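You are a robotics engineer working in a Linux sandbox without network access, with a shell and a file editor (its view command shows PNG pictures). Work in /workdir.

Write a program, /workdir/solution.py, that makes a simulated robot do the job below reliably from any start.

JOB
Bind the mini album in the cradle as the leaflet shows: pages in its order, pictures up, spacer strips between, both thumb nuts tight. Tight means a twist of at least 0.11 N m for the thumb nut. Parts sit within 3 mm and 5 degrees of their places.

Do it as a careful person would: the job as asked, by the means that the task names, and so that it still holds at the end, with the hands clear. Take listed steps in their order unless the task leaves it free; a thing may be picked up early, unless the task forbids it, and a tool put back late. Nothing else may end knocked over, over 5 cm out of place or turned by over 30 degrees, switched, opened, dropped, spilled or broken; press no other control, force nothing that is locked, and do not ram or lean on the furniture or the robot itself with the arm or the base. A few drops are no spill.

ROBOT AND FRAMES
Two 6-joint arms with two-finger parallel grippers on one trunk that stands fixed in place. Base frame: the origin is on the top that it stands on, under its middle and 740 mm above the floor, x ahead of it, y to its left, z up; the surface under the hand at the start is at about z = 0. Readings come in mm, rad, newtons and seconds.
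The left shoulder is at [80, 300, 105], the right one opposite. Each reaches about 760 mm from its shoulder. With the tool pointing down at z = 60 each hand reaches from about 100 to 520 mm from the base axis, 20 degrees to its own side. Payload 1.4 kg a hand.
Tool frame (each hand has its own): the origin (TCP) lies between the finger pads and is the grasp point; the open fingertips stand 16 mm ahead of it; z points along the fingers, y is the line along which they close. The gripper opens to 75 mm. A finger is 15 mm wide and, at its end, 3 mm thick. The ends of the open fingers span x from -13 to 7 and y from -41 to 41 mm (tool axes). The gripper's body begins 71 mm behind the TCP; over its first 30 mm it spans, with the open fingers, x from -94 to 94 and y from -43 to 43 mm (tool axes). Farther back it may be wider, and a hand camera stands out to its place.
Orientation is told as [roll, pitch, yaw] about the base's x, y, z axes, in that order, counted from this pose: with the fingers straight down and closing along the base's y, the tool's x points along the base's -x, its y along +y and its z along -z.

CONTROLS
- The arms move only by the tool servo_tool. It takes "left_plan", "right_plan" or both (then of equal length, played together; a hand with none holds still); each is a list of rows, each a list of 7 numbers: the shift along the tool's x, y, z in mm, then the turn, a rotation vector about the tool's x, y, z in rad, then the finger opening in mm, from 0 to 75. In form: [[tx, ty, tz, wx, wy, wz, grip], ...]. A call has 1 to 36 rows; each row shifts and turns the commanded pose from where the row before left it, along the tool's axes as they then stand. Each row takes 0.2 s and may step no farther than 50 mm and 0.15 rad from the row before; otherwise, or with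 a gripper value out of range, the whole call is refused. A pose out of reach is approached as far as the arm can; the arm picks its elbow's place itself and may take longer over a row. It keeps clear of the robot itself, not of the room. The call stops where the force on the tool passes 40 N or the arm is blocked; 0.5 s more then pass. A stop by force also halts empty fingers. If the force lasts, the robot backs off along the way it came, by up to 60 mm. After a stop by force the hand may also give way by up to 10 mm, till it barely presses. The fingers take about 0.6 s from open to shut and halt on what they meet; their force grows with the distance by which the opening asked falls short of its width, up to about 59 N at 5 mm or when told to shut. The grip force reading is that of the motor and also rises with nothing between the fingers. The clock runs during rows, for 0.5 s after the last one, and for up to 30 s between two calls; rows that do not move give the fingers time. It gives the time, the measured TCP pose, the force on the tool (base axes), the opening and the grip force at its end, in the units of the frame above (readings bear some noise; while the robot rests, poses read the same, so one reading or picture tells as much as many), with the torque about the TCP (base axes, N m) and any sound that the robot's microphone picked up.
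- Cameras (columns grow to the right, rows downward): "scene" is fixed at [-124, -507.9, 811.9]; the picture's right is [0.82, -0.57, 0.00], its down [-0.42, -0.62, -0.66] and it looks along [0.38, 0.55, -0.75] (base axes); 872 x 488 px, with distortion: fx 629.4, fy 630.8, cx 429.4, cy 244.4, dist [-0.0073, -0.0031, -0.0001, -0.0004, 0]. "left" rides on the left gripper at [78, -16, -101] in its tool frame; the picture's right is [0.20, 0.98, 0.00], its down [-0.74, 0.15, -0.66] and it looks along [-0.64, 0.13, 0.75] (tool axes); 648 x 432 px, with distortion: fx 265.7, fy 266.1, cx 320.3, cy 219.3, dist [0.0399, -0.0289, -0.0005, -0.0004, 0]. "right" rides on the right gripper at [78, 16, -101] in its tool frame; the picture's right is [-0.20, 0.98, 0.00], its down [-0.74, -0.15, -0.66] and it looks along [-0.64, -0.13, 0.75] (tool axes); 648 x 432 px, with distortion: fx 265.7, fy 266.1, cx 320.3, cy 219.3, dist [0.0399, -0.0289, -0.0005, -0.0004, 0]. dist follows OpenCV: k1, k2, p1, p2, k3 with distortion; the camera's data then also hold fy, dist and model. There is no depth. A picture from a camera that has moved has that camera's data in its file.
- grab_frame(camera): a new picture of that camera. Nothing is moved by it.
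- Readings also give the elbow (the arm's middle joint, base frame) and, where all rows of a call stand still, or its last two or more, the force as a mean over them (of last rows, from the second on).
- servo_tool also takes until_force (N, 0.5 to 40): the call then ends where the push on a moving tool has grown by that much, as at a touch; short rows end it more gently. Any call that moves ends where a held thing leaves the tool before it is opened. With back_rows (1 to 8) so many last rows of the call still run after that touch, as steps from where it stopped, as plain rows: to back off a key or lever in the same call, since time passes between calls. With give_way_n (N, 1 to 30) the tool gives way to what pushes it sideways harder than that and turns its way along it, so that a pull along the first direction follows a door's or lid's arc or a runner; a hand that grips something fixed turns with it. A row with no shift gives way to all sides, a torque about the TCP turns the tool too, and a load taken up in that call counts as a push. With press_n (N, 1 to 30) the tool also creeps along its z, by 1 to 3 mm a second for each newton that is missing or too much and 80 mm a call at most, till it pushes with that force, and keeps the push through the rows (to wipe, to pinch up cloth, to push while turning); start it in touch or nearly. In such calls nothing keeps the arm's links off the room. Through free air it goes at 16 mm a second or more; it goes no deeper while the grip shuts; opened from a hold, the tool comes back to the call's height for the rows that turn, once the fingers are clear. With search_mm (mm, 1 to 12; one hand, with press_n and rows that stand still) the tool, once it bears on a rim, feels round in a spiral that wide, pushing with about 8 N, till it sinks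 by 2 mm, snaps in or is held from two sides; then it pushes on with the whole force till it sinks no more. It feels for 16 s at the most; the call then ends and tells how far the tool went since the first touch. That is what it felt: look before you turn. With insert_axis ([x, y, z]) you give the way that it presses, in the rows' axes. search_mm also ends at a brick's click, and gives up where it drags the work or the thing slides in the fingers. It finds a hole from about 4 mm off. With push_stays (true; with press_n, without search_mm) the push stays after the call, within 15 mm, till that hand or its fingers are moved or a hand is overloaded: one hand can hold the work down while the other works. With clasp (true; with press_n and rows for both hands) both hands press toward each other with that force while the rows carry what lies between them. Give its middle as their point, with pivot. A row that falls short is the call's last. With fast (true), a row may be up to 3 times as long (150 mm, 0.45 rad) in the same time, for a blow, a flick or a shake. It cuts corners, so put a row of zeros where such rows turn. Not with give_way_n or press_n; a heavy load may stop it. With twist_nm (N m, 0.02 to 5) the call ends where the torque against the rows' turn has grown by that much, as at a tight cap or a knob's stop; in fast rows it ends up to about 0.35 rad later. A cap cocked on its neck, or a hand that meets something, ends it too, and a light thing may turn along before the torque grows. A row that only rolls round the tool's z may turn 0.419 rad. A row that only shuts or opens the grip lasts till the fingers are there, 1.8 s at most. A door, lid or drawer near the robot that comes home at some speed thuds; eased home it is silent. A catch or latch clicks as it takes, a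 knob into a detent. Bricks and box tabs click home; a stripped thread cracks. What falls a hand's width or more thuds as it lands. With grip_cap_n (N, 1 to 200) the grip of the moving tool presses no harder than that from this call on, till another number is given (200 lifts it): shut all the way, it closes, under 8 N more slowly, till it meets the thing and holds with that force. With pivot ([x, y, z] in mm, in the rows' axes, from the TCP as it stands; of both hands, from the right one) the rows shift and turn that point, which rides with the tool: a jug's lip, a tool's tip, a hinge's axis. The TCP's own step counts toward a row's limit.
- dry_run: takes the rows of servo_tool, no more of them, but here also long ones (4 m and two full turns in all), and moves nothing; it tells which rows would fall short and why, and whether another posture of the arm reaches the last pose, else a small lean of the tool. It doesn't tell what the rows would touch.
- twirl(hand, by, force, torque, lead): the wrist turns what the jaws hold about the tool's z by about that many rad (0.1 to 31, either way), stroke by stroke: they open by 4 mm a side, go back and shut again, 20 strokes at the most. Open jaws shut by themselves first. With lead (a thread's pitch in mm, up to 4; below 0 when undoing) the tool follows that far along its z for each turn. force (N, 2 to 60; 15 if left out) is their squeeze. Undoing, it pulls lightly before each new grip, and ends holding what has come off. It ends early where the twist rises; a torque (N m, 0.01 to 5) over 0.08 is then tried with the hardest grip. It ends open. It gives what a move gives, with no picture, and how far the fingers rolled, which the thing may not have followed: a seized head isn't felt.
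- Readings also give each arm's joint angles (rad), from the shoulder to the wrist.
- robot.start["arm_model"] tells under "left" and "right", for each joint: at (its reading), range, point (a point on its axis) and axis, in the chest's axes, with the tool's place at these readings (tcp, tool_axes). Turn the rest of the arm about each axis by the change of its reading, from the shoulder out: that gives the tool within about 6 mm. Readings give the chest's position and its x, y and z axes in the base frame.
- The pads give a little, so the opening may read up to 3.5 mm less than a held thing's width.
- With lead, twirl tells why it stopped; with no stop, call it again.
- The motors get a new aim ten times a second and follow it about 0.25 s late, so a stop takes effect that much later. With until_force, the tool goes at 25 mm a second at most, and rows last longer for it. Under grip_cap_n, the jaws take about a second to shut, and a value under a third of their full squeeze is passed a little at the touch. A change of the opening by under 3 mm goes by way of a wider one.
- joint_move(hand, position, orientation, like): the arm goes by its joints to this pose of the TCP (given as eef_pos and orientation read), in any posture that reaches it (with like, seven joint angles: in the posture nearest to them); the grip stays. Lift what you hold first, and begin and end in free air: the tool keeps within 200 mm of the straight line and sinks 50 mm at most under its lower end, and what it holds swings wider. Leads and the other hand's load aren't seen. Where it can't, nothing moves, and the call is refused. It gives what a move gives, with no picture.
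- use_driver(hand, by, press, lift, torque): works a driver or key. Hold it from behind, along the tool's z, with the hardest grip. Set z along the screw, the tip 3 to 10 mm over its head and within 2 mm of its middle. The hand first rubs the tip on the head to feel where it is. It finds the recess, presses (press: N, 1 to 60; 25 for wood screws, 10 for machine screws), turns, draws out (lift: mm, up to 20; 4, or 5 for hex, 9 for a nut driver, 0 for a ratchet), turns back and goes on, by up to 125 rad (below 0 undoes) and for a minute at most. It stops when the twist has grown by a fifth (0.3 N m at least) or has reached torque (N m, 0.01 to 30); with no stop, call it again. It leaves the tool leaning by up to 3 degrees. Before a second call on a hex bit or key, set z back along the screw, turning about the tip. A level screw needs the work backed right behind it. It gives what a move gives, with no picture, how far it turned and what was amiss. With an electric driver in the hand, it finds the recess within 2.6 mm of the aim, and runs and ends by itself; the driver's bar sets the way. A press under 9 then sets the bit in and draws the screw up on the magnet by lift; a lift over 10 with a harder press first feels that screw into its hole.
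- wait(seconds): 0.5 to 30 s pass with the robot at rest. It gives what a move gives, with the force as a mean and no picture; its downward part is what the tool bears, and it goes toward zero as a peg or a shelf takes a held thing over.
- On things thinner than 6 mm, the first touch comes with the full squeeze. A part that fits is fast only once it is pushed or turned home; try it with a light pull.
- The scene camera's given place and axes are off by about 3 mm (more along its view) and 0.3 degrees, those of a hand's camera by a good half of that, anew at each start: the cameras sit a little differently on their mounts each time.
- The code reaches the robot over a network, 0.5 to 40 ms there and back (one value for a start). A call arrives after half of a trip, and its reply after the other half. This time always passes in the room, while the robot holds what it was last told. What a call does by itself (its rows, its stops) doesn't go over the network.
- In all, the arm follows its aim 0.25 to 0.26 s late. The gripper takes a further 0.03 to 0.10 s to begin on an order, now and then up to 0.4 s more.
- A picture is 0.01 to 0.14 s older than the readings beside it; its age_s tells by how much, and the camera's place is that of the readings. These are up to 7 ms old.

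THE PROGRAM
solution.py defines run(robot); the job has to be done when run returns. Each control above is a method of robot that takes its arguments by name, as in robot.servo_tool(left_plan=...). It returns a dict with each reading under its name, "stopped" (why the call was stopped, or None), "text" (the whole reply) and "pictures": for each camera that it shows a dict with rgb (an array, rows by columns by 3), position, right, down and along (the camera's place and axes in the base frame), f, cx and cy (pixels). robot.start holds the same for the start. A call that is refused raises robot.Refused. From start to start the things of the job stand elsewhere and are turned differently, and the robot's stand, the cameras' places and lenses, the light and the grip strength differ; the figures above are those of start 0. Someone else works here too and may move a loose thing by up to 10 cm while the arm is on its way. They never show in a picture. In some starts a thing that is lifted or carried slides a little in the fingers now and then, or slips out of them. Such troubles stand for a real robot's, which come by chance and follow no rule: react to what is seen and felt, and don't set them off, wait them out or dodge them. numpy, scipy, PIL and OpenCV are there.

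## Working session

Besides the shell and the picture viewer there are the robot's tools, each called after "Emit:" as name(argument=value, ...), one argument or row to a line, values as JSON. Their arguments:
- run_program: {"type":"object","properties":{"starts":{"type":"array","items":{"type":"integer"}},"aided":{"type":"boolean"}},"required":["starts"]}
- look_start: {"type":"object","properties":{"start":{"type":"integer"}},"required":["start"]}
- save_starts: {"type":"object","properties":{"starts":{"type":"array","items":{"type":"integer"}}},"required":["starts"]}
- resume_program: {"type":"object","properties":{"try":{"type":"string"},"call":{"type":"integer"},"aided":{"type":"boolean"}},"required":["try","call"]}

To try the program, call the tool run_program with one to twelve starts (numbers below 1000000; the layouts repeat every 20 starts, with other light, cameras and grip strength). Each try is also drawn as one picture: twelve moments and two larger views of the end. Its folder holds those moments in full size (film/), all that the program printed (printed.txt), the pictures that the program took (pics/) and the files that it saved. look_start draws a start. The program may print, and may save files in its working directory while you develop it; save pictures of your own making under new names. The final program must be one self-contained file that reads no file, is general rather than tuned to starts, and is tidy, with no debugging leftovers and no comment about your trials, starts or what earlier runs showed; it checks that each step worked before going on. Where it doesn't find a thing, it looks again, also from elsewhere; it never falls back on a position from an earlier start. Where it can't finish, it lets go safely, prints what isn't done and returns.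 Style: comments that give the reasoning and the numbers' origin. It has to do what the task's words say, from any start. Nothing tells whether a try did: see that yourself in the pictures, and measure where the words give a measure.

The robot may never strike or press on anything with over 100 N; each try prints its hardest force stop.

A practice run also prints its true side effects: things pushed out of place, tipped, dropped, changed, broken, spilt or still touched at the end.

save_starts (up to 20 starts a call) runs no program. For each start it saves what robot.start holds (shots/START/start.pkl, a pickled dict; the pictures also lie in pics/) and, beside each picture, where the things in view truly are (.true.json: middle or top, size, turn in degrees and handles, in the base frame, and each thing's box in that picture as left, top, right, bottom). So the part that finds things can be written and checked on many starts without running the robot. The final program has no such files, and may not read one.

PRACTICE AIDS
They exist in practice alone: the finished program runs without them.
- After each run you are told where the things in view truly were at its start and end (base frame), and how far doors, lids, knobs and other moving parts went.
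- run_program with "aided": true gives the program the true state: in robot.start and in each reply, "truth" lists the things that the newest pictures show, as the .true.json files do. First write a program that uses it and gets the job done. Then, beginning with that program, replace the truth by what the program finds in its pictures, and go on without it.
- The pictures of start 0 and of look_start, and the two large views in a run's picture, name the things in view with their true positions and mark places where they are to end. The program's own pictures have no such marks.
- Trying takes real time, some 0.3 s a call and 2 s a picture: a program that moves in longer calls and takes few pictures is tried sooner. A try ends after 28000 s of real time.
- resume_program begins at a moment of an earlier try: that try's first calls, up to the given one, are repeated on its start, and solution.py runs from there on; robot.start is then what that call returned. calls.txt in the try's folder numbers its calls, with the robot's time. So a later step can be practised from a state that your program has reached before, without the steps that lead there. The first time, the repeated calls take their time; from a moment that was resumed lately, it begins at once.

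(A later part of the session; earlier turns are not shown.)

```bash
cd /workdir; cat src/70_job.py
```

```text
# ---------------------------------------------------------------------------
# The job
# ---------------------------------------------------------------------------

CLEAR = 95.0    # fingertips travel this high: the posts reach up to z = 76, a nut on a post's tip to 86
SQUEEZE = 30.0  # N, for carrying
DEPTH = 9.5     # the fingertips reach this far below a part on a rest, so that it may slide some way
SEATED = 3.5    # mm: a picture gives a part's height to 2 mm, and one that has caught is 5 mm high or more
STROKE = 1.8    # rad that the hand turns to either side of straight ahead; the last joint ends at 2.06
TWIST = 0.29    # N m as read: twice the 0.11 asked for, plus the wrist's friction; the thread bears over 0.6
ATTEMPTS = 5


class Trouble(Exception):
    """A step did not work."""


def note(*a):
    pass


Plan = namedtuple("Plan", "cost arm grasp pose seat")


class Job:
    def __init__(self, robot):
        self.robot = robot
        self.left, self.right = self.arms = [Arm(robot, name) for name in ("left", "right")]
        self.working = None  # the arm that is out of its parking place
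        self.mat = None
        self.cradle, self.post_cover, self.top_cover = Cradle(), PostCover(), PatternedCover()
        self.pages = {colour: Page(colour) for colour in PAGE_COLOURS}
        self.strips, self.nuts = [Strip() for _ in range(5)], [Nut() for _ in range(2)]
        self.parts = [self.post_cover, self.top_cover, *self.pages.values(), *self.strips, *self.nuts]
        self.album = Album()

    @property
    def missing(self):
        """The parts that are not yet in their places."""
        return [part for part in self.parts if part not in self.album.parts + self.album.nuts]

    # -- getting about --

    def rise(self, arm):
        arm.go(raised(arm.pose, max(CLEAR + FINGERTIP - arm.pose[2, 3], 3)), pace=15, fine=True)

    def park(self):
        """The arms refuse to bring their tools closer together than some 200 mm."""
        if self.working:
            self.travel(self.working, upright(230, self.working.side * 370, 190, 0))
            self.working = None

    def engage(self, arm):
        """Have the other arm make way."""
        if self.working is not arm:
            self.park()
        self.working = arm

    def way_to(self, arm, goal):
        """Up, across and down."""
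        here, height = arm.pose, CLEAR + FINGERTIP
        if np.linalg.norm((goal - here)[:2, 3]) < 12 and np.linalg.norm(difference(here, goal)[3:]) < 0.3:
            return [goal]
        return [raised(pose, height - pose[2, 3]) for pose in (here, goal) if pose[2, 3] < height - 3] + [goal]

    def travel(self, arm, goal):
        self.engage(arm)
        for _ in range(4):  # a row at the edge of the reach may fall short, which ends the call
            if arm.go(*self.way_to(arm, goal), pace=25 if arm.load else 35):
                return
            if arm.reading["stopped"]:
                break
        raise Trouble(f"the {arm.name} arm did not get through")

    # -- finding things --

    def see_mat(self, pictures):
        scene, hands = View(pictures["scene"]), [View(pictures[arm.name]) for arm in self.arms]
        for arm, view in zip(self.arms, hands):
            arm.mask_in(scene)
            view.free = arm.free_pixels(view)
        return find_mat(scene, hands)

    def find_mat(self):
        mat = self.see_mat(self.robot.start["pictures"])
        if mat is None:
            for arm in self.arms:  # from higher up and farther out they see more of it, and hide less
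                arm.go(upright(330, arm.side * 420, 230, 0))
            mat = self.see_mat({name: self.robot.grab_frame(camera=name)["pictures"][name]
                                for name in ("scene", "left", "right")})
        if mat is None:
            raise Trouble("the mat is not to be seen")
        # A slanting look from afar may misplace the mat by 30 mm; a hand's own place is known to about 3 mm.
        for arm in self.arms:
            arm.mat = mat
            view = arm.look()
            if view.sure:
                mat = shift(*(arm.read_pose() - arm.pose)[:2, 3]) @ settle_mat(mat, view)
                break
        self.mat = mat
        for arm in self.arms:
            arm.mat, arm.sightings = mat, []
            arm.look()

    def survey(self, lanes):
        """Pictures from lines along the mat, so many mm beyond its middle, each camera looking inward."""
        views = []
        for arm in (self.right, self.left):
            for lane, distance in product(lanes, (325, 195, 80)):
                self.travel(arm, self.mat @ upright(lane, arm.side * distance, 125, -arm.side * np.pi / 2))
                views.append(arm.look())
        return [view for view in views if view.sure]

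    def find_cradle(self, views):
        """Someone may have moved it. Once parts lie in it, the uppermost tells where it may be."""
        cradle, album = self.cradle, self.album
        if cradle.pose is None:
            cradle.pose = next(iter(search(cradle, views, self.mat, MAT_TOP)), None)
            return cradle.pose is not None

        def cradle_share(change):
            pose = change @ cradle.pose
            return fit(cradle.edges, nearest_views(views, pose), pose, LYING).share

        top = album.parts[-1] if album.parts else cradle
        was = album.place_of(top, album.thick - top.thick) if album.parts else cradle.pose
        result = fit_around(top, nearest_views(views, was), was, LYING, enough=top.least_share)
        note('cradle', result.share, result.count, difference(was, result.pose))
        # It may also be where it was, hidden by something that has fallen onto it.
        poses = [result.pose] if top.is_shown_by(result) else [was, *search(top, views, self.mat, was[2, 3])]
        change = max((level(*pose[:2, 3], 0, wrap(yaw_of(pose) - yaw_of(was), top.period)) @ shift(*-was[:2, 3])
                      for pose in poses), key=cradle_share)
        for thing in [cradle, album, *self.parts]:  # the loose parts among them are sought anew
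            if thing.pose is not None:
                thing.pose = change @ thing.pose
        return True

    def left_on_album(self, part, views):
        """The pose of a part that was last seen over the cradle, if it is still there."""
        if part.pose is None or not self.cradle.covers(part.pose):
            return None
        result = fit_around(part, nearest_views(views, part.pose), part.pose, ON_POSTS)
        note('left on album', part.name, result.share, result.count, difference(part.pose, result.pose))
        return result.pose if part.is_shown_by(result) else None

    def find_parts(self, parts, views):
        """Give each of these parts, in their order, the best pose that nothing else has taken."""
        for part in parts:
            part.pose = self.left_on_album(part, views)
        for part in parts:
            for support in part.supports:
                if part.pose is None:
                    alike = [other for other in parts if other.name == part.name and other.pose is None]
                    for other, pose in zip(alike, search(part, views, self.mat, support, [self.cradle, *parts], 0.1)):
                        other.pose = pose

    def look_round(self, wanted):
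        """Find the cradle and the loose parts anew; look from elsewhere too while a wanted one is not found.

        Of like parts, the wanted one is found last. So one that has fallen is cleared away first.
        """
        loose = [part for part in self.missing if all(part is not arm.load for arm in self.arms)]
        loose.sort(key=lambda part: part in wanted)
        views, lost = [], [self.cradle]
        for lanes in ((0,), (-95, 85)):
            views += self.survey(lanes)
            if views and self.find_cradle(views):
                self.find_parts(loose, views)
                lost = [part for part in wanted if part.pose is None]
                note('found', [(part.name, None if part.pose is None else part.pose[:3, 3].round().tolist()) for part in loose])
                if not lost:
                    return
        for part in lost:
            if part is not self.cradle:
                alike = [other for other in self.parts if other.name == part.name]
                part.pose = search_fallen(part, views, self.mat, alike)
            if part.pose is None:
                raise Trouble(f"the {part.name} is not to be found")
            note('fallen', part.name, part.pose[:3, 3], np.degrees(tilt_of(part.pose)))

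    def read_leaflet(self):
        arm, views = self.left, []
        for places in (((100, -40, 220), (100, 130, 220)), ((70, 45, 260), (110, -110, 200), (110, 220, 200))):
            arm.grip = 0.0  # shut fingers hide less of it
            for place in places:
                self.travel(arm, self.mat @ frame(turn((0, -0.7, 0)), place) @ FINGERS_DOWN)
                views.append(arm.look())
            arm.grip = WIDE_OPEN
            order = page_order(views, self.mat)
            if order:
                return [self.pages[colour] for colour in order]
        raise Trouble("the leaflet cannot be read")

    # -- planning --

    def grasp_of(self, part, pose, yaw, lean):
        """The tool's pose in a part's frame: across its width, leaning about the line along which it closes."""
        along, middle = 0.0, part.thick / 2
        if isinstance(part, Nut):
            depth = -1.5  # the fingertips stay beside its collar, just off what it stands on
        elif abs(pose[2, 3] - RAIL_TOP) < 1 and tilt_of(pose) < 0.02:
            depth = min(DEPTH, POST_TOP - 4.5 - self.album.thick)  # off the stack until it is 4 mm down the posts
        else:
            depth = 2.0   # they bear lightly on whatever it lies on
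            if isinstance(part, Strip) and part.misses > 1:  # it fits into gaps beside the cradle where no finger does
                along = -35 * np.sign((inverse(pose) @ self.cradle.pose)[0, 3])
        return upright(along, 0, middle, yaw) @ frame(turn((0, lean, 0))) @ shift(z=middle + depth - FINGERTIP)

    def over_seat(self, arm, seat, in_hand, height):
        """The strain and the tool's pose that holds a part over its seat, this high above the album's underside.

        At the end of its reach the tool cannot point straight down. A board may then roll a
        little about the line of its holes, which still lets it slide down the posts.
        """
        options = []
        for roll in (0, 0.05, -0.05, 0.1, -0.1):
            rolled = frame(turn((roll, 0, 0)), (0, POST_Y, height)) @ shift(y=-POST_Y)
            goal = self.album.pose @ rolled @ seat @ inverse(in_hand)
            options.append((arm.strain(goal) + 0.4 * abs(roll), goal))
            if options[-1][0] < 0.02:
                break
        return min(options, key=lambda option: option[0])

    def holding(self, arm, height):
        """The tool's pose that holds its load over the load's seat."""
        return self.over_seat(arm, arm.load.seat, arm.in_hand, height)[1]

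    def choices(self, arm, part):
        """The ways to handle a part: the tool's yaw on it, which of its like poses counts, and its seat."""
        if not isinstance(part, Nut):
            return [(yaw, part.pose @ level(0, 0, 0, half), part.seat)
                    for yaw in (0, np.pi) for half in np.arange(0, 6, part.period)]
        ahead = arm.bearing(self.album.pose) - yaw_of(self.album.pose)
        aside = (0, 1.1, -1.1)[part.misses % 3]  # something beside the nut may have been in a finger's way
        pose = level(*part.pose[:3, 3], arm.bearing(part.pose) + aside)
        return [(0, pose, level(x, POST_Y, 0, ahead + 0.5 * STROKE)) for x in self.album.free_posts]

    def plans(self, part):
        """The arms and grasps that suit both taking and placing, the easiest first."""
        options = []
        for lean in (0, 0.12, -0.12, 0.25, -0.25):
            for arm in self.arms:
                for yaw, pose, seat in self.choices(arm, part):
                    grasp = self.grasp_of(part, pose, yaw, lean)
                    taking = arm.strain(pose @ grasp)
                    if taking < AT_LIMIT + 0.3:
                        placing = self.over_seat(arm, seat, inverse(grasp), part.rim + 3)[0]
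                        far = sum(arm.distance(place) for place in (pose, self.album.pose @ seat))
                        cost = taking + 3 * placing + 0.15 * abs(lean) + 2e-5 * far
                        options.append(Plan(cost, arm, grasp, pose, seat))
            options.sort(key=lambda option: -option.cost)
            while options and options[-1].cost < 0.035:  # good enough to spare the reckoning of more
                yield options.pop()
        yield from reversed(options)

    def choose_album_pose(self):
        """The cradle takes the album either way round. The leaflet has the posts on the far side."""
        options = []
        for yaw in (0, np.pi):
            self.album.pose = pose = self.cradle.pose @ level(0, 0, Cradle.ledge, yaw)
            cost = max(next((plan.cost for plan in self.plans(part)), np.inf)
                       for part in (self.post_cover, self.top_cover, *self.pages.values()))
            options.append((cost - 0.2 * (inverse(self.mat) @ pose)[0, 1], pose))
            note('album option', np.degrees(yaw_of(pose)), cost)
        self.album.pose = min(options, key=lambda option: option[0])[1]

    # -- taking and letting go --

    def see_lying(self, arm, part):
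        view = arm.look()
        result = fit_around(part, [view], part.pose, LYING)
        note('lying', part.name, view.sure, result.share, result.count, difference(part.pose, result.pose))
        if not part.is_shown_by(result):
            raise Trouble(f"the {part.name} is no longer where it was")
        part.pose = result.pose

    def see_held(self, arm, leeway=None):
        """Measure the load; it may have slid in the fingers. Gives the picture."""
        part = arm.load
        if not arm.spans(part):
            raise Trouble(f"the {part.name} has slipped out of the fingers")
        view = arm.look()
        result = fit_around(part, [view], arm.pose @ arm.in_hand, leeway or part.slip, enough=arm.load_share - 0.04)
        note('held', part.name, view.sure, result.share, result.count, difference(arm.in_hand, inverse(arm.pose) @ result.pose), arm.opening, arm.read('contact_force'))
        if result.share < part.least_held_share or result.count < part.least_count:
            raise Trouble(f"the {part.name} is not in the fingers as it was")
        part.pose, arm.in_hand, arm.load_share = result.pose, inverse(arm.pose) @ result.pose, result.share
        return view

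    def reach_for(self, arm, part, grasp):
        """Bring the open fingers down round the part."""
        def goal(height):
            pose = part.pose @ raised(grasp, height)
            return frame(arm.nearest(pose)[:3, :3], pose[:3, 3])

        arm.grip = part.width + 13
< truncated lines 297-314 >
..._for(arm, part, grasp)
        arm.set_grip(0, grip_cap_n=SQUEEZE)
        note('shut', arm.opening, arm.read('finger_force'))
        if not arm.spans(part):
            raise Trouble(f"the fingers did not close on the {part.name}")
        # Shutting centres and squares the part between the fingers.
        x, _, z = (inverse(arm.pose) @ part.pose)[:3, 3]
        arm.load, arm.in_hand, arm.load_share = part, frame(inverse(grasp)[:3, :3], (x, 0, z)), 1.0
        arm.taken_from = start = arm.pose
        if isinstance(part, Nut):  # while its height is still known, a picture shows where it sits along the pads
            self.see_held(arm, LYING)
        elif self.album.spears(part):  # hanging aslant on a post, it is wedged till it lies level
            start = level(*part.pose[:2, 3], carry(part.pose, part.holes)[:, 2].max(), yaw_of(part.pose))
            start = start @ inverse(arm.in_hand)
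            arm.go(start, pace=3, fine=True)
        arm.go(raised(start, 18), pace=6, fine=not arm.presses)  # in touch, the lag is not the friction's
        self.see_held(arm)

    def fetch(self, part):
        """The arm that holds the part, after taking it if need be."""
        for arm in self.arms:
            if arm.load is part:
                return arm
        if part.pose is None:
            raise Trouble(f"the {part.name} is not in sight")
        for plan in self.plans(part):
            self.engage(plan.arm)
            if not plan.arm.meets_itself(*self.way_to(plan.arm, raised(plan.pose @ plan.grasp, -4))):
                note('PLAN', part.name, plan.arm.name, plan.cost, plan.grasp[:3, 0])
                part.pose, part.seat = plan.pose, plan.seat
                self.take(plan.arm, part, plan.grasp)
                return plan.arm
        raise Trouble(f"the {part.name} is out of reach")

    def let_go(self, arm, width):
        """Open a little, for a picture stands 5 mm from a strip, and rise straight up."""
        arm.set_grip(width + 3.5)
        arm.load = None
        arm.go(raised(arm.pose, 16), pace=8, fine=True)
        arm.grip = WIDE_OPEN
        self.rise(arm)

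    # -- stacking --

    def see_cradle(self, view, boxes):
        result = fit_around(self.cradle, [view], self.cradle.pose, (4, 4, 0.05, 0.001, 0.001, 0.06), boxes)
        note('cradle', result.share, result.count, difference(self.cradle.pose, result.pose))
        if not self.cradle.is_shown_by(result):
            raise Trouble("the cradle is no longer where it was")
        self.album.pose = result.pose @ inverse(self.cradle.pose) @ self.album.pose
        self.cradle.pose = result.pose

    def see_album(self, view, boxes):
        """The top part shows where the posts are to within its play on them, their own outlines show the rest."""
        album, top = self.album, self.album.parts[-1]
        middle, seat = np.mean(top.holes, axis=0), album.place_of(top, album.thick - top.thick)
        # Until the nuts are tight, the boards sag by up to 2 degrees about the line of their holes.
        result = fit_about(middle, top.edges, [view], seat, (1.5, 1.5, 0.2, 0.03, 0.003, 0.02), boxes)
        if not top.is_shown_by(result):
            note('album', view.sure, result.share, result.count, difference(seat, result.pose))
            raise Trouble("the album is no longer where it was")
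        rough = level(*carry(result.pose, middle)[:2], album.pose[2, 3], yaw_of(result.pose @ inverse(top.seat)))
        rough = rough @ shift(y=-POST_Y)
        marks = fit(album.marks, [view], rough, (0.5, 0.5, 0.05, 0.001, 0.001, 0.007), boxes, reaches=(3, 2, 2))
        note('album', view.sure, result.share, result.count, marks.share, marks.count, difference(album.pose, marks.pose), (marks.pose - rough)[:2, 3])
        album.pose = marks.pose

    def line_up(self, arm):
        """Bring the load to 2.5 mm above its rim, by way of a point above that.

        A joint that reverses first stands still for some 0.015 rad, which bends the path by up to
        3 mm. So the joints arrive on their way down, and a smaller tilt than that is left as it is.
        """
        here, rim = arm.pose, arm.load.rim
        change = difference(here, self.holding(arm, rim + 2.5))
        if np.linalg.norm(change[3:5]) < 0.012:
            change[3:5] = 0
        goal = moved(here, change)
        lift = rim + 3 - self.album.misfit(arm.load, 0)[1].min()
        way = [raised(here, lift)] if lift > 2.4 else []
        arm.go(*way, raised(goal, 6), goal, pace=3, fine=not way)  # in touch, the lag is not the friction's

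    def guide_down(self, arm, end):
        """Lower the load to the height end() above the album's underside, lined up as it passes its rim.

        A post's tip finds a hole from 1.4 mm off, and each move errs by about 0.35 mm.
        """
        part, rim, catches = arm.load, arm.load.rim, 0
        for step in range(25):
            self.see_held(arm)
            aside, heights = self.album.misfit(part, 0)
            pressing = arm.presses
            note('guide', aside, heights, pressing)
            if heights.max() < rim - 1 and aside < part.play:
                if pressing or heights.max() < end() + 1:
                    return
                goal = self.holding(arm, max(end(), heights.mean() - 12))
            elif not pressing and aside < 0.55 + 0.03 * step and heights.max() < rim + 5 and np.ptp(heights) < 2:
                goal = raised(arm.pose, max(end() - 1, rim - 5) - heights.mean())
            else:
                catches += pressing or heights.min() < rim - 1
                if catches > 4:
                    break
                self.line_up(arm)
                continue
            arm.go(goal, pace=3, fine=True, until_force=2.5 * TOUCH)
        raise Trouble(f"the {part.name} caught on its way down")

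    def set_on(self, arm, end):
        """Bring the load to its seat, by way of a place beside it from which the seat can be seen."""
        part = arm.load
        above = self.holding(arm, part.rim + (18 if self.album.parts else 29))
        self.travel(arm, shift(*self.album.pose[:2, 1] * -(35 + part.width / 2)) @ above)
        view = self.see_held(arm)
        (self.see_album if self.album.parts else self.see_cradle)(view, part.boxes(part.pose))
        arm.go(self.holding(arm, part.rim + 18), self.holding(arm, part.rim + 8), pace=20)
        self.guide_down(arm, end)

    def is_threaded(self, part):
        """Whether the part lies over its seat, at whatever height."""
        if part.pose is None:
            return False
        aside, heights = self.album.misfit(part, 0)
        return aside < 4 and heights.max() < part.rim - 1

    def press_down(self, arm, part):
        """A board that has stuck on the posts slides on when the shut fingers push between them."""
        def over(height):
            return self.album.pose @ upright(0, POST_Y, height + FINGERTIP, yaw)

        yaw = arm.bearing(self.album.pose) - yaw_of(self.album.pose)
        arm.grip = 0.0
        self.travel(arm, over(POST_TOP + 8))
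        arm.go(over(self.album.thick + part.thick), pace=4, until_force=2 * TOUCH)
        self.let_go(arm, 0)

    def see_seated(self, arm, part):
        """Measure the part that was let go over its seat. Tells whether it is down."""
        view, height = arm.look(), self.album.thick
        seat = self.album.place_of(part, height)
        results = [fit_around(part, [view], guess, ON_POSTS, enough=1) for guess in (seat, part.pose)]
        result = results[int(results[1].share > results[0].share + 0.03)]
        part.pose = result.pose
        note('seated', result.share, result.count, difference(seat, result.pose), *self.album.misfit(part, height))
        if not part.is_shown_by(result):
            raise Trouble(f"the {part.name} is not on its seat")
        return np.abs(self.album.misfit(part, height)[1]).max() < SEATED

    def stack(self, part):
        def end():
            """The fingertips come down on the stack before the part does; it slides the rest of the way."""
            reach = -carry(inverse(arm.in_hand), (0, 0, FINGERTIP))[2]
            return self.album.thick + max(0, reach + 0.5) if self.album.parts else 0

        if self.is_threaded(part):  # it has slipped out of the fingers into place
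            arm = min(self.arms, key=lambda arm: arm.distance(self.album.pose))
            self.travel(arm, upright(*self.album.pose[:2, 3], CLEAR + FINGERTIP, arm.bearing(self.album.pose)))
        else:
            arm = self.fetch(part)
            self.set_on(arm, end)
            self.let_go(arm, part.width)
        down = self.see_seated(arm, part)
        if not down and self.album.parts and self.is_threaded(part):
            self.press_down(arm, part)
            down = self.see_seated(arm, part)
        if not down:
            raise Trouble(f"the {part.name} has caught above its seat")
        self.album.parts.append(part)

    # -- the nuts --

    def at_nut(self, arm, nut, angle, height=0):
        """The tool's pose round a nut, turned by an angle from straight ahead, its tips at the head's foot."""
        return upright(*nut.pose[:2, 3], nut.pose[2, 3] + 3 + FINGERTIP + height, arm.bearing(nut.pose) + angle)

    def see_nut(self, arm, nut):
        """One picture leaves the nut's distance open; the newest one from another side settles that."""
        view = arm.look()
        nut.views = [other for other in nut.views if np.linalg.norm(other.eye - view.eye) > 80][-1:] + [view]
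        leeway = (2.1, 2.1, 2.1, 0.002, 0.002, 0.002)
        result = fit_around(nut, nut.views, level(*nut.pose[:3, 3], 0), leeway, enough=nut.least_share + 0.1)
        note('nut', view.sure, len(nut.views), result.share, result.count, (inverse(self.album.pose) @ result.pose)[:3, 3], (inverse(self.album.pose) @ arm.pose)[:3, 3])
        nut.pose = result.pose
        if not (nut.is_shown_by(result) and self.is_threaded(nut)):
            raise Trouble("the thumb nut is not on its post")

    def grip_nut(self, arm, nut):
        """Close round the nut at the start of a stroke."""
        for attempt in range(4):
            self.see_nut(arm, nut)
            goal = self.at_nut(arm, nut, STROKE)
            if np.linalg.norm((goal - arm.pose)[:3, 3]) < 1.0 + 0.2 * attempt:
                break
            arm.go(goal, pace=5, fine=True, until_force=2.5 * TOUCH)
        arm.set_grip(0, grip_cap_n=60)  # the pads then slip on the knurl at 0.3 to 0.6 N m, which spares the thread
        if not arm.spans(nut):
            raise Trouble("the fingers did not close on the thumb nut")

    def turn_nut(self, arm, nut, angle, pace):
        """Turn the held nut clockwise. Tells whether the twist stopped that."""
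        start = frame(arm.pose[:3, :3], np.r_[nut.pose[:2, 3], arm.pose[2, 3]])
        arm.swivel(start, nut.pose[:3, 3], -angle, pace, twist_nm=TWIST)
        note('turned', arm.read('moment'), arm.read('contact_force'), float(yaw_of(inverse(start) @ arm.pose)))
        return "torque" in (arm.reading["stopped"] or "")

    def screw_down(self, nut):
        """With a pitch of 1 mm, the 6.4 mm from the post's tip to the cover take a dozen strokes."""
        arm = min(self.arms, key=lambda arm: 2e-5 * arm.distance(nut.pose) + max(
            arm.strain(self.at_nut(arm, nut, angle)) for angle in (-STROKE, 0, STROKE)))
        arm.grip, nut.views, stops = nut.width + 14, (), 0
        self.travel(arm, self.at_nut(arm, nut, 0, 20))
        self.see_nut(arm, nut)
        self.travel(arm, self.at_nut(arm, nut, STROKE, 20))
        for _ in range(22):
            self.grip_nut(arm, nut)
            # A stop comes 0.25 s late. So after one, a short slow stroke checks that the nut holds the twist.
            stopped = self.turn_nut(arm, nut, *((0.5, 0.03) if stops else (2 * STROKE, 0.13)))
            stops = stops + 1 if stopped else 0
            if stops == 2:
                break
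            arm.set_grip(nut.width + 14)
            self.see_nut(arm, nut)
            back = wrap(arm.bearing(nut.pose) - yaw_of(arm.pose @ FINGERS_DOWN)) + STROKE
            arm.swivel(self.at_nut(arm, nut, STROKE - back), nut.pose[:3, 3], back, 0.35, fast=True)
        self.let_go(arm, nut.width + 8)
        if stops < 2 or self.album.misfit(nut, self.album.thick)[1].max() > 2:
            raise Trouble("the thumb nut did not come down tight")
        nut.views = ()  # the last twist may have shifted the album in the cradle
        self.see_nut(arm, nut)
        self.album.nuts.append(nut)

    def fasten(self, nut):
        if not self.is_threaded(nut):
            arm = self.fetch(nut)
            self.set_on(arm, lambda: POST_TOP - 2)  # there its thread meets the post's
            # Half a turn before letting go makes the thread bite.
            arm.swivel(arm.pose, nut.pose[:3, 3], -1.5 * STROKE, 0.13, twist_nm=TWIST)
            self.let_go(arm, nut.width + 4)
        self.screw_down(nut)

    # -- the whole --

    def free_hand(self):
        """After a mishap: rise clear, and let go of whatever is not carried freely."""
        arm = self.working
        if arm and arm.load and not self.is_threaded(arm.load):
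            self.rise(arm)
            if arm.spans(arm.load):
                return
        if arm:
            self.let_go(arm, arm.opening + 3 if arm.opening > 5 else 0)

    def put_back(self):
        for arm in self.arms:
            if arm.load:
                self.travel(arm, raised(arm.taken_from, 20))
                arm.go(raised(arm.taken_from, 1), pace=4, until_force=2 * TOUCH)
                self.let_go(arm, arm.load.width + 4)

    def persist(self, step, part):
        """Whatever goes wrong, things may no longer be where they were: look round, then go on from there."""
        for attempt in range(ATTEMPTS):
            try:
                if attempt in (2, 4):  # the hold itself may be at fault
                    self.put_back()
                if attempt:
                    self.look_round([part])
                return step(part)
            except Trouble as trouble:
                print(f"Trouble: {trouble}.")
                note('TROUBLE', trouble)
                part.misses += 1
                self.free_hand()
        raise Trouble(f"{ATTEMPTS} attempts at the {part.name} have failed")

    def bind(self):
        self.find_mat()
        self.look_round(self.parts)
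        pages = self.read_leaflet()
        note([page.name for page in pages])
        self.choose_album_pose()
        self.persist(self.stack, self.post_cover)
        for strip, board in zip(self.strips, [*pages, self.top_cover]):
            self.persist(self.stack, strip)
            self.persist(self.stack, board)
        for nut in self.nuts:
            self.persist(self.fasten, nut)
        self.persist(self.fasten, self.album.nuts.pop(0))  # tightening the second may have eased the first

    def clear_hands(self):
        self.free_hand()
        self.put_back()
        self.park()
```

```bash
cd /workdir; sed -n 286,320p src/70_job.py; cat src/80_run.py; cat src/40_edges.py
```

```text
            raise Trouble(f"the {part.name} is not in the fingers as it was")
        part.pose, arm.in_hand, arm.load_share = result.pose, inverse(arm.pose) @ result.pose, result.share
        return view

    def reach_for(self, arm, part, grasp):
        """Bring the open fingers down round the part."""
        def goal(height):
            pose = part.pose @ raised(grasp, height)
            return frame(arm.nearest(pose)[:3, :3], pose[:3, 3])

        arm.grip = part.width + 13
        self.travel(arm, goal(part.height + 27))
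        self.see_lying(arm, part)
        for attempt in range(5):
            # The rests' cross-bars, 4 mm high, lie 9 mm beside the parts: the fingers close in before they pass them.
            free = arm.go(goal(0 if attempt else 4), pace=8, fine=attempt > 0, until_force=2 * TOUCH)
            self.see_lying(arm, part)
            error = (goal(0) - arm.pose)[:3, 3]
            note('grasp error', error, arm.read('contact_force'))
            if arm.presses or not free:
                if carry(inverse(part.pose) @ arm.pose, (0, 0, FINGERTIP))[2] > part.thick / 2 + 2:
                    raise Trouble(f"the fingers met something beside the {part.name}")
                return
            if attempt and abs(error[2]) < 0.9 + 0.2 * attempt and np.linalg.norm(error[:2]) < 1.2 + 0.3 * attempt:
                return
            arm.grip = part.width + 8

    def take(self, arm, part, grasp):
        self.reach_for(arm, part, grasp)
        arm.set_grip(0, grip_cap_n=SQUEEZE)
        note('shut', arm.opening, arm.read('finger_force'))
        if not arm.spans(part):
            raise Trouble(f"the fingers did not close on the {part.name}")
        # Shutting centres and squares the part between the fingers.
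        x, _, z = (inverse(arm.pose) @ part.pose)[:3, 3]
def run(robot):
    job = Job(robot)
    for step in (job.bind, job.clear_hands):
        try:
            step()
        except (Trouble, robot.Refused, ValueError) as trouble:  # a fit without a solution raises the last
            print(f"Stopped: {trouble}.")
    if job.missing:
        print("Not done: " + ", ".join(part.name for part in job.missing) + ".")
    else:
        print("The album is bound and both nuts are tight.")
# ---------------------------------------------------------------------------
# Fitting a thing's edges to pictures
# ---------------------------------------------------------------------------
# An edge sample is one row: point (3), tangent (3), outward direction (3),
# polarity (+1 brighter outside, -1 darker outside, 0 either) and weight.

def segment(a, b, outward, polarity=0, weight=1.0, count=None):
    a, b = np.array(a, float), np.array(b, float)
    count = count or max(2, int(np.linalg.norm(b - a) / 2.5))
    points = a + (b - a) * ((np.arange(count) + 0.5) / count)[:, None]
    return np.c_[points, np.tile(np.r_[unit(b - a), outward, polarity, weight], (count, 1))]


def circle(x, y, z, radius, polarity=0, weight=1.0, count=20):
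    angle = np.arange(count) * 2 * np.pi / count
    out = np.c_[np.cos(angle), np.sin(angle), np.zeros(count)]
    return np.c_[out * radius + (x, y, z), np.cross(UP, out), out, np.tile((polarity, weight), (count, 1))]


def rectangle(x0, x1, y0, y1, z, polarity=0, weight=1.0, corner=2.5):
    """The four sides, without the rounded corners."""
    return np.vstack([segment((x0 + corner, y0, z), (x1 - corner, y0, z), (0, -1, 0), polarity, weight),
                      segment((x0 + corner, y1, z), (x1 - corner, y1, z), (0, 1, 0), polarity, weight),
                      segment((x0, y0 + corner, z), (x0, y1 - corner, z), (-1, 0, 0), polarity, weight),
                      segment((x1, y0 + corner, z), (x1, y1 - corner, z), (1, 0, 0), polarity, weight)])


def cone_sides(axis, low, high, eye):
    """The two outlines of a slim upright cone as seen from the eye; low and high are (height, radius)."""
    toward = np.r_[eye[:2] - axis, 0]
    graze = np.arccos(min(low[1] / np.linalg.norm(toward), 1.0))
    rows = []
    for side in (-1, 1):
        out = turn(UP * side * graze) @ unit(toward)
        rows.append(segment(*(out * radius + (*axis, z) for z, radius in (low, high)), out,
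                            count=int((high[0] - low[0]) / 1.5)))
    return np.vstack(rows)


def facing(rows, eye):
    """Which samples have their outward side turned toward the eye."""
    return ((eye - rows[:, :3]) * rows[:, 6:9]).sum(1) > 0


def hidden(points, eye, boxes):
    """Which points lie behind any of the boxes (pose, low corner, high corner)."""
    result = np.zeros(len(points), bool)
    for pose, low, high in boxes:
        back = inverse(pose)
        start, way = carry(back, points), carry(back, eye) - carry(back, points)
        way = np.where(np.abs(way) < 1e-9, 1e-9, way)
        a, b = (np.array(low) - start) / way, (np.array(high) - start) / way
        enter, leave = np.minimum(a, b).max(1), np.maximum(a, b).min(1)
        result |= (leave > np.maximum(enter, 0.002)) & (enter < 1)
    return result


def find_edges(view, rows, pose, reach):
    """Look across each sample for the nearest clear edge, within reach pixels.

    Gives the rows in view, their pixel normals, the found pixels and the edges' steepness.
    """
    points = carry(pose, rows[:, :3])
    uv = view.pixels(points)
    along = unit(view.pixels(points + 0.1 * rows[:, 3:6] @ pose[:3, :3].T) - uv)
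    normal = np.c_[-along[:, 1], along[:, 0]]
    outward = view.pixels(points + 0.1 * rows[:, 6:9] @ pose[:3, :3].T) - uv
    normal *= np.where((normal * outward).sum(1) < 0, -1, 1)[:, None]
    keep = view.shows(uv, 4) & view.shows(uv + 2 * normal) & view.shows(uv - 2 * normal)
    rows, uv, normal = rows[keep], uv[keep], normal[keep]
    if not len(rows):
        return rows, normal, uv, np.zeros(0)
    steps = np.arange(-reach - 1, reach + 1.01, 0.5)
    profile = view.colours(uv[:, None] + steps[:, None] * normal[:, None])
    slope = profile[:, 2:] - profile[:, :-2]
    steep = np.sqrt((slope ** 2).mean(2))
    steep[slope.sum(2) * rows[:, 9:10] < 0] = 0
    steps = steps[1:-1]
    peak = (steep[:, 1:-1] >= steep[:, :-2]) & (steep[:, 1:-1] > steep[:, 2:])
    merit = np.sqrt(steep[:, 1:-1]) * peak * np.exp(-0.5 * (steps[1:-1] / (0.7 * reach)) ** 2)
    best, index = merit.argmax(1) + 1, np.arange(len(rows))
    before, top, after = (steep[index, best + k] for k in (-1, 0, 1))
    offset = steps[best] + 0.25 * (before - after) / np.minimum(before - 2 * top + after, -1e-6)
    found = merit.max(1) > 0
    return rows, normal, uv + np.where(found, offset, 0)[:, None] * normal, top * found


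Fit = namedtuple("Fit", "pose share count")  # share: of the samples in view, those that met an edge


def fit(edges, views, guess, leeway, boxes=(), reaches=(6, 4, 3, 2, 2)):
    """Move a thing from the guess until its edges, edges(eye), lie on those of the pictures.

    leeway: how far the guess may be off along and about the thing's own axes (6 numbers).
    """
    pose, leeway = guess.copy(), np.asarray(leeway, float)
    share = count = 0
    for reach in reaches:
        matches = []
        for view in views:
            rows = edges(carry(inverse(pose), view.eye))
            rows = rows[~hidden(carry(pose, rows[:, :3]), view.eye, boxes)]
            match = find_edges(view, rows, pose, reach)
            if len(match[0]):
                matches.append((view, *match))
        if not matches:
            return Fit(pose, 0.0, 0)
        for scale in np.array([0.6, 0.4, 0.25]) * reach:
            off = inverse(guess) @ pose
            normal_matrix = np.diag(1 / leeway ** 2)
            gradient = np.r_[off[:3, 3], turn_vector(off[:3, :3])] / leeway ** 2
            met = count = 0
            for view, rows, normal, found, steep in matches:
                points = carry(pose, rows[:, :3])
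                uv = view.pixels(points)
                error = ((uv - found) * normal).sum(1)
                slope = np.stack([((view.pixels(points + 0.05 * axis) - uv) * normal).sum(1) / 0.05
                                  for axis in pose[:3, :3].T], 1).clip(-20, 20)
                jacobian = np.c_[slope, np.cross(rows[:, :3], slope)]
                # An edge of 8 grey levels a pixel is found about as well as any; neighbouring
                # samples share their errors, so each counts as good to only about a pixel.
                weight = rows[:, 10] * np.minimum(steep / 8, 1) ** 2 / (1 + (error / scale) ** 2) ** 2
                normal_matrix += (jacobian * weight[:, None]).T @ jacobian
                gradient += jacobian.T @ (weight * error)
                met += np.sum((np.abs(error) < 0.9) & (steep > 2.0))
                count += len(rows)
            step = -np.linalg.solve(normal_matrix, gradient)
            pose = pose @ frame(turn(step[3:]), step[:3])
            share = met / count
    return Fit(pose, share, count)


def fit_about(pivot, edges, views, guess, leeway, boxes=()):
    """Like fit(), with the leeway reckoned at another point of the thing."""
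    offset = np.r_[pivot, np.zeros(8)]
    result = fit(lambda eye: edges(eye + pivot) - offset, views, guess @ shift(*pivot), leeway, boxes)
    return result._replace(pose=result.pose @ inverse(shift(*pivot)))
```

```bash
cd /workdir; cat src/60_things.py
```

```text
# ---------------------------------------------------------------------------
# The things of the job. Sizes are measured in pictures located by the grid.
# ---------------------------------------------------------------------------
# A thing's frame lies in the middle of its underside: x along its length, y toward its holes, z up.

RAIL_TOP = 20.0      # the drying rests stand 12 mm high on the mat
POST_X, POST_Y = 35.0, 19.0
POST_TOP = 44.0      # above the post cover's underside

# Colours as log(red / green), log(blue / green) and log brightness, each relative to the mat's,
# which takes out the light and the camera's cast; then the spread of the hue and of the brightness.
COLOURS = {"red": (1.17, -0.24, -0.3, 0.25, 0.8), "yellow": (0.27, -1.25, 0.05, 0.25, 0.8),
           "green": (-0.59, -0.44, -0.55, 0.2, 0.8), "blue": (-0.5, 0.33, -0.1, 0.2, 0.8),
           "brown": (0.35, -0.49, 0.1, 0.08, 0.8), "wood": (0.22, -0.34, 0.25, 0.07, 0.8),
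           "dark": (0.1, 0.02, -1.0, 0.08, 0.45), "pale": (0.02, -0.15, 0.5, 0.16, 0.35),
           "teal": (-0.17, -0.01, -0.35, 0.08, 0.6), "brass": (0.32, -1.1, -0.2, 0.28, 1.0)}


def likeness(colours, white, name):
    """From 0 to 1: how much like the named colour these are, where a grey thing has the colour white."""
    red, blue, bright, hue_spread, bright_spread = COLOURS[name]
    logs = np.log((colours.clip(0) + 5) / (white + 5))
    hue = np.hypot(logs[..., 0] - logs[..., 1] - red, logs[..., 2] - logs[..., 1] - blue) / hue_spread
    return np.exp(-0.5 * (hue ** 4 + ((logs.mean(-1) - bright) / bright_spread) ** 4))


def post_edges(x, above, eye):
    """A post's outline above some height; its last 7 mm taper to a tip of 2 mm radius."""
    rows = [circle(x, POST_Y, POST_TOP, 2.0, count=12),
            cone_sides((x, POST_Y), (POST_TOP - 7, 2.95), (POST_TOP - 1, 2.15), eye)]
    if above < POST_TOP - 10:
        rows.append(cone_sides((x, POST_Y), (above + 1, 2.95), (POST_TOP - 7, 2.95), eye))
    return np.vstack(rows)


class Thing:
    name = "thing"
    period = 2 * np.pi                 # the turn after which it looks the same
    supports = (RAIL_TOP, MAT_TOP)     # heights at which it may lie
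    holes = ((-POST_X, POST_Y, 0), (POST_X, POST_Y, 0))
    rim = POST_TOP                     # the height in the album at which it may catch on its way down
    play = 1.8                         # how far beside its place it may seem to be once it is past the rim
    least_count = 50                   # so many samples of its edges must be in view
    least_share = 0.62                 # with the right pose over 75 % of them meet an edge, by chance about half
    least_held_share = 0.62            # the same between the fingers
    slip = (3, 0.6, 3, 0.03, 0.08, 0.02)  # leeway in the fingers: it may slide and pivot between them
    tumble = (8, 8, 12, 0.35, 0.2, 0.15)  # leeway from where its colours lie, after a fall
    half, thick, height = (0.0, 0.0), 0.0, 0.0
    faces = ()                         # seen from above: colour, x from, x to, y from, y to
    bulges = ()                        # boxes (low corner, high corner) that may hide its own edges

    def __init__(self):
        self.pose = None
        self.misses = 0  # attempts at it that went wrong
        self.seat = shift(y=POST_Y - self.holes[0][1])  # its place in the album's frame, but for the height

    @property
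    def face_height(self):
        return self.thick

    @property
    def leads(self):
        """The points of its underside that must get past the rim."""
        return self.holes

    @property
    def width(self):
        return 2 * self.half[1]

    def outline(self, eye):
        raise NotImplementedError

    def edges(self, eye):
        rows = self.outline(eye)
        return rows[~hidden(rows[:, :3], eye, [(np.eye(4), *box) for box in self.bulges])]

    def board(self):
        return rectangle(-self.half[0], self.half[0], -self.half[1], self.half[1], self.thick)

    def hole_rims(self):
        return np.vstack([circle(x, y, self.thick, 3.45, count=16) for x, y, _ in self.holes])

    def pattern(self, x, y):
        """For each of its colours, weights of these points: positive where it belongs, negative up to 6 mm round it."""
        near = (np.abs(x) < self.half[0] + 6) & (np.abs(y) < self.half[1] + 6)
        wanted = {face[0]: np.zeros(x.shape, bool) for face in self.faces if face[0]}
        for colour, x0, x1, y0, y1 in self.faces:
            for name in wanted:
                wanted[name][(x > x0) & (x < x1) & (y > y0) & (y < y1)] = name == colour
        return {name: np.float32((inside / inside.sum() - (near & ~inside) / (near & ~inside).sum()) / len(wanted))
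                for name, inside in wanted.items()}

    def is_shown_by(self, result):
        return result.share > self.least_share and result.count >= self.least_count

    def covers(self, pose):
        return self.pose is not None and np.all(np.abs((inverse(self.pose) @ pose)[:2, 3]) < self.half)

    def boxes(self, pose):
        """What it hides of other things, with a margin for the blur of its own edges."""
        half = np.array(self.half) + 0.8
        return [(pose, (*-half, 0), (*half, self.thick)), *((pose, *box) for box in self.bulges)]


class Page(Thing):
    half, thick, height = (55.0, 29.0), 2.4, 6.0
    bulges = (((-46.8, -24.8, 2.4), (46.8, 3.8, 5.9)),)  # the picture stands proud of the page

    def __init__(self, colour):
        super().__init__()
        self.colour, self.name = colour, f"{colour} page"
        self.faces = ((colour, -55, 55, -29, 29), (None, -47, 47, -25, 4))

    def outline(self, eye):
        return np.vstack([self.board(), self.hole_rims(), rectangle(-47, 47, -25, 4, self.height, -1)])


class Strip(Thing):
    name, period = "spacer strip", np.pi
    holes = ((-POST_X, 0, 0), (POST_X, 0, 0))
    half, thick, height = (55.0, 10.0), 4.0, 4.0
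    faces = (("brown", -55, 55, -10, 10),)

    def outline(self, eye):
        return np.vstack([self.board(), self.hole_rims()])


class PostCover(Thing):
    name = "post cover"
    half, thick, height = (57.0, 30.0), 3.0, POST_TOP
    rim, leads = 6.0, ((-57, 0, 0), (57, 0, 0))  # its ends go between the cradle's walls
    faces = (("dark", -57, 57, -30, 30), ("pale", -47, 47, -25, 4))
    bulges = (((-46.8, -24.8, 3.0), (46.8, 3.8, 6.5)),)

    def outline(self, eye):
        return np.vstack([self.board(), rectangle(-47, 47, -25, 4, 6.6, -1),
                          *(post_edges(x, self.thick, eye) for x in (-POST_X, POST_X))])


class PatternedCover(Thing):
    name = "patterned cover"
    half, thick, height = (57.0, 30.0), 3.0, 3.0
    faces = (("dark", -57, 57, 8, 30), ("pale", -57, 57, -30, 8))

    def outline(self, eye):
        """Its sides are as dark as its spine, so along the spine's near sides it is the lower edge that shows."""
        board = self.board()
        board[facing(board, eye) & (board[:, 1] > 8), 2] = 0.4
        return np.vstack([board, self.hole_rims(), segment((-55, 8.1, 3), (55, 8.1, 3), (0, 1, 0), -1)])


class Nut(Thing):
    """A knurled head, 20 mm across and 8 mm high, on a narrow collar."""

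    name, period, supports = "thumb nut", 0.0, (MAT_TOP,)
    holes = ((0, 0, 0),)
    half, thick, height = (10.0, 10.0), 12.0, 12.0
    # Its thread takes hold at the first touch of the post's tip. Lifted from there it would lift the
    # album, so that it counts as being on with a wide margin.
    rim, play = POST_TOP + 3, 3.0
    # It mirrors the dark gripper, so that much of its outline fades against the dark spine.
    least_count, least_share, least_held_share = 20, 0.5, 0.25
    slip = (0.02, 0.3, 3, 0.002, 0.002, 0.002)  # it is too small to show its distance, and slides only downward
    tumble = (5, 5, 12, 0.002, 0.002, 0.002)
    faces = (("brass", -9, 9, -9, 9),)
    views = ()  # the newest pictures of it on its post

    def outline(self, eye):
        """Its silhouette and hole. The near top edge is left out: its bevel glints now light, now dark."""
        top, foot = circle(0, 0, 11.7, 9.9, count=48), circle(0, 0, 3.7, 9.75, count=48)
        return np.vstack([top[~facing(top, eye)], foot[facing(foot, eye)], circle(0, 0, 12, 3.05, count=8),
                          cone_sides((0, 0), (4, 9.85), (11.5, 9.85), eye)])


class Cradle(Thing):
    name, period, supports = "cradle", np.pi, (MAT_TOP,)
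    half, thick, height = (74.5, 50.8), 10.0, 30.0
    face_height = 22.0
    ledge = 24.0  # the post cover rests this high, between two wooden blocks with walls round it
    faces = (("teal", -75, 75, -50, 50), ("wood", -66, -40, -38, 38), ("wood", 40, 66, -38, 38))
    bulges = tuple((np.minimum(*corners) + 0.2, np.maximum(*corners) - 0.2)
                   for low, high in (((40, -38, 10), (65.5, 38, ledge)), ((57.7, -38, 10), (65.5, 38, 29)),
                                     ((40, 32, 10), (65.5, 38, 29)), ((40, -38, 10), (65.5, -32, 29)))
                   for corners in (np.array([low, high]), np.array([low, high]) * (-1, 1, 1)))

    def outline(self, eye):
        """The edges of base and walls; their bevels make the walls look half a millimetre lower."""
        rows = [rectangle(-self.half[0], self.half[0], -self.half[1], self.half[1], 10, weight=0.1)]
        for end in (-1, 1):
            rows += [segment((65.6 * end, -36, 29.4), (65.6 * end, 36, 29.4), (end, 0, 0)),
                     segment((57.6 * end, -30, 29.4), (57.6 * end, 30, 29.4), (-end, 0, 0)),
                     segment((39.8 * end, -30, self.ledge), (39.8 * end, 30, self.ledge), (-end, 0, 0))]
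            for side in (-1, 1):
                rows += [segment((41 * end, 38 * side, 29.6), (65 * end, 38 * side, 29.6), (0, side, 0)),
                         segment((41 * end, 32 * side, 29.6), (57 * end, 32 * side, 29.6), (0, -side, 0))]
        return np.vstack(rows)


class Album:
    """The post cover with what is stacked on it so far, in the post cover's frame."""

    def __init__(self):
        self.pose = None
        self.parts = []
        self.nuts = []  # those that are tight

    @property
    def thick(self):
        return sum(part.thick for part in self.parts)

    @property
    def free_posts(self):
        return [x for x in (-POST_X, POST_X) if all(nut.seat[0, 3] != x for nut in self.nuts)]

    def place_of(self, part, height):
        return self.pose @ raised(part.seat, height)

    def spears(self, part):
        """Whether a post stands in one of the part's holes."""
        x, y, z = carry(inverse(self.pose) @ part.pose, part.holes).T
        return bool(self.parts) and np.any((np.hypot(np.abs(x) - POST_X, y - POST_Y) < 4) & (z < POST_TOP))

    def misfit(self, part, height):
        """How far the part's leads lie beside their places at the most, and how high each is above that height."""
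        errors = carry(part.pose, part.leads) - carry(self.place_of(part, height), part.leads)
        return np.linalg.norm(errors[:, :2], axis=1).max(), errors[:, 2]

    def marks(self, eye):
        """The outlines of the posts, or of the nuts on them."""
        rows = [post_edges(x, self.thick, eye) for x in self.free_posts]
        for nut in self.nuts:
            place = np.r_[nut.seat[:2, 3], self.thick]
            rows.append(nut.edges(eye - place) + np.r_[place, np.zeros(8)])
        return np.vstack(rows)


def colour_maps(names, views, plane, half_x, half_y, cell):
    """For each colour, a map of it on the plane from all views; steep looks count most."""
    sums, total = dict.fromkeys(names, 0.0), 1e-6
    for view in views:
        colours, seen, points = view.plan(plane, half_x, half_y, cell)
        weight = seen * (unit(view.eye - points) @ plane[:3, 2]).clip(0) ** 8
        total = total + weight
        for name in names:
            sums[name] = sums[name] + weight * likeness(colours, view.mat_colour, name)
    return {name: (sums[name] / total).astype(np.float32) for name in names}, points


def colour_matches(thing, views, plane):
    """Scores and poses on the plane, best first, at which the colours lie as on the thing's face."""
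    cell = 2.0
    steps = int(np.hypot(*thing.half) / cell + 6)
    x, y = np.mgrid[-steps:steps + 1, -steps:steps + 1] * cell
    maps, points = colour_maps(thing.pattern(x, y), views, plane, *(MAT_HALF + 40), cell)
    yaws = np.arange(0, max(thing.period, 0.01), np.radians(4))
    scores = np.zeros((len(yaws), *points.shape[:2]), np.float32)
    for score, yaw in zip(scores, yaws):
        pattern = thing.pattern(np.cos(yaw) * x + np.sin(yaw) * y, np.cos(yaw) * y - np.sin(yaw) * x)
        for name, weights in pattern.items():
            score += cv2.filter2D(maps[name], -1, weights, borderType=cv2.BORDER_CONSTANT)
    best = scores.max(0)
    peaks = np.argwhere((best == ndimage.maximum_filter(best, 13)) & (best > 0.25))
    return [(best[i, j], level(*points[i, j], yaw_of(plane) + yaws[scores[:, i, j].argmax()]))
            for i, j in sorted(peaks, key=lambda p: -best[p[0], p[1]])[:8]]


def colour_fit(thing, views, guess):
    """The pose of the thing's face, at any height and tilt, that suits the colours best (a cross-entropy search)."""
    x, y = np.meshgrid(*(np.linspace(-half - 5.5, half + 5.5, int(half / 3) + 12) for half in thing.half))
    face, pattern = np.c_[x.ravel(), y.ravel(), np.zeros(x.size)], thing.pattern(x.ravel(), y.ravel())
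    maps = [(view, np.float32(likeness(view.soft, view.mat_colour, name) * view.free), weights)
            for view in views for name, weights in pattern.items()]
    mean, spread, random = np.zeros(6), np.array(thing.tumble), np.random.default_rng(0)
    for _ in range(16):
        trials = mean + spread * random.standard_normal((160, 6))
        points = np.array([carry(guess @ frame(turn(trial[3:]), trial[:3]), face) for trial in trials])
        scores = sum(cv2.remap(likes, np.float32(view.pixels(points)), None, cv2.INTER_LINEAR) @ weights
                     for view, likes, weights in maps)
        best = trials[np.argsort(-scores)[:16]]
        mean, spread = best.mean(0), (spread + best.std(0)) / 2
    return guess @ frame(turn(mean[3:]), mean[:3])


LYING = (4, 4, 0.2, 0.003, 0.003, 0.06)  # leeway of a thing that lies flat at a known height
ON_POSTS = (1, 1, 3, 0.05, 0.05, 0.02)   # and of one that may have caught anywhere on the posts


def fit_around(thing, views, guess, leeway, boxes=(), enough=0.75):
    """Like fit(), but if too few samples meet an edge, try again from all round the guess.

    A fit finds its way from some 2 mm off, so only the directions with more leeway need new starts.
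    """
    best = fit(thing.edges, views, guess, leeway, boxes)
    if best.share < enough:
        levers = (1, 1, 1, thing.half[1], thing.half[0], 0)
        for start in product(*((-1.25 * free, 0, 1.25 * free) if free * lever > 2 else (0,)
                               for free, lever in zip(leeway, levers))):
            if any(start):
                result = fit(thing.edges, views, guess @ frame(turn(start[3:]), start[:3]), leeway, boxes)
                if result.share > best.share + 0.02 and result.count >= thing.least_count:
                    best = result
    return best


def nearest_views(views, pose, count=3):
    return sorted(views, key=lambda view: np.linalg.norm(view.eye - pose[:3, 3]))[:count]


def fit_freely(thing, views, guess):
    """Like fit(), for a thing that may lie aslant at any height; that takes pictures from several sides."""
    return fit(thing.edges, views, guess, np.array(thing.tumble) / 3, reaches=(8, 6, 4, 3, 2, 2))


def search(thing, views, mat, support, taken=(), margin=0.0):
    """The poses, best first, where colours and edges fit the thing lying at that height, clear of those taken.

    margin: by how much the fit must be better than just passable, as it is for a thing in plain view.
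    """
    found = []
    for score, pose in colour_matches(thing, views, raised(mat, support + thing.face_height - MAT_TOP)):
        if not any(other.covers(pose) for other in taken):
            near = nearest_views(views, pose)
            result = fit_around(thing, near, raised(pose, -thing.face_height), LYING)
            if thing.is_shown_by(result) and result.share > thing.least_share + margin:
                aslant = fit_freely(thing, near, result.pose)
                note('search', thing.name, result.share, aslant.share, difference(result.pose, aslant.pose))
                found.append((score + result.share, (aslant if aslant.share > result.share + 0.12 else result).pose))
    return [pose for _, pose in sorted(found, key=lambda pair: -pair[0])]


def search_fallen(thing, views, mat, others):
    """The best pose of a thing that may have fallen onto anything, apart from the others of its kind."""
    def is_new(pose):
        return all(np.linalg.norm((pose - other.pose)[:2, 3]) > 6 for other in others if other.pose is not None)

    found = []
    for height in (15, 35, 60):  # about on the rests, on the cradle, on the album
        matches = [face for _, face in colour_matches(thing, views, raised(mat, height)) if is_new(face)]
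        for face in matches[:3]:
            near = nearest_views(views, face, 5)
            result = fit_freely(thing, near, colour_fit(thing, near, face) @ shift(z=-thing.face_height))
            # Steeper than 50 degrees, the gripper's body would meet the table before the fingers met the thing.
            if thing.is_shown_by(result) and is_new(result.pose) and tilt_of(result.pose) < 0.9:
                found.append(result)
    return max(found, key=lambda result: result.share).pose if found else None
```

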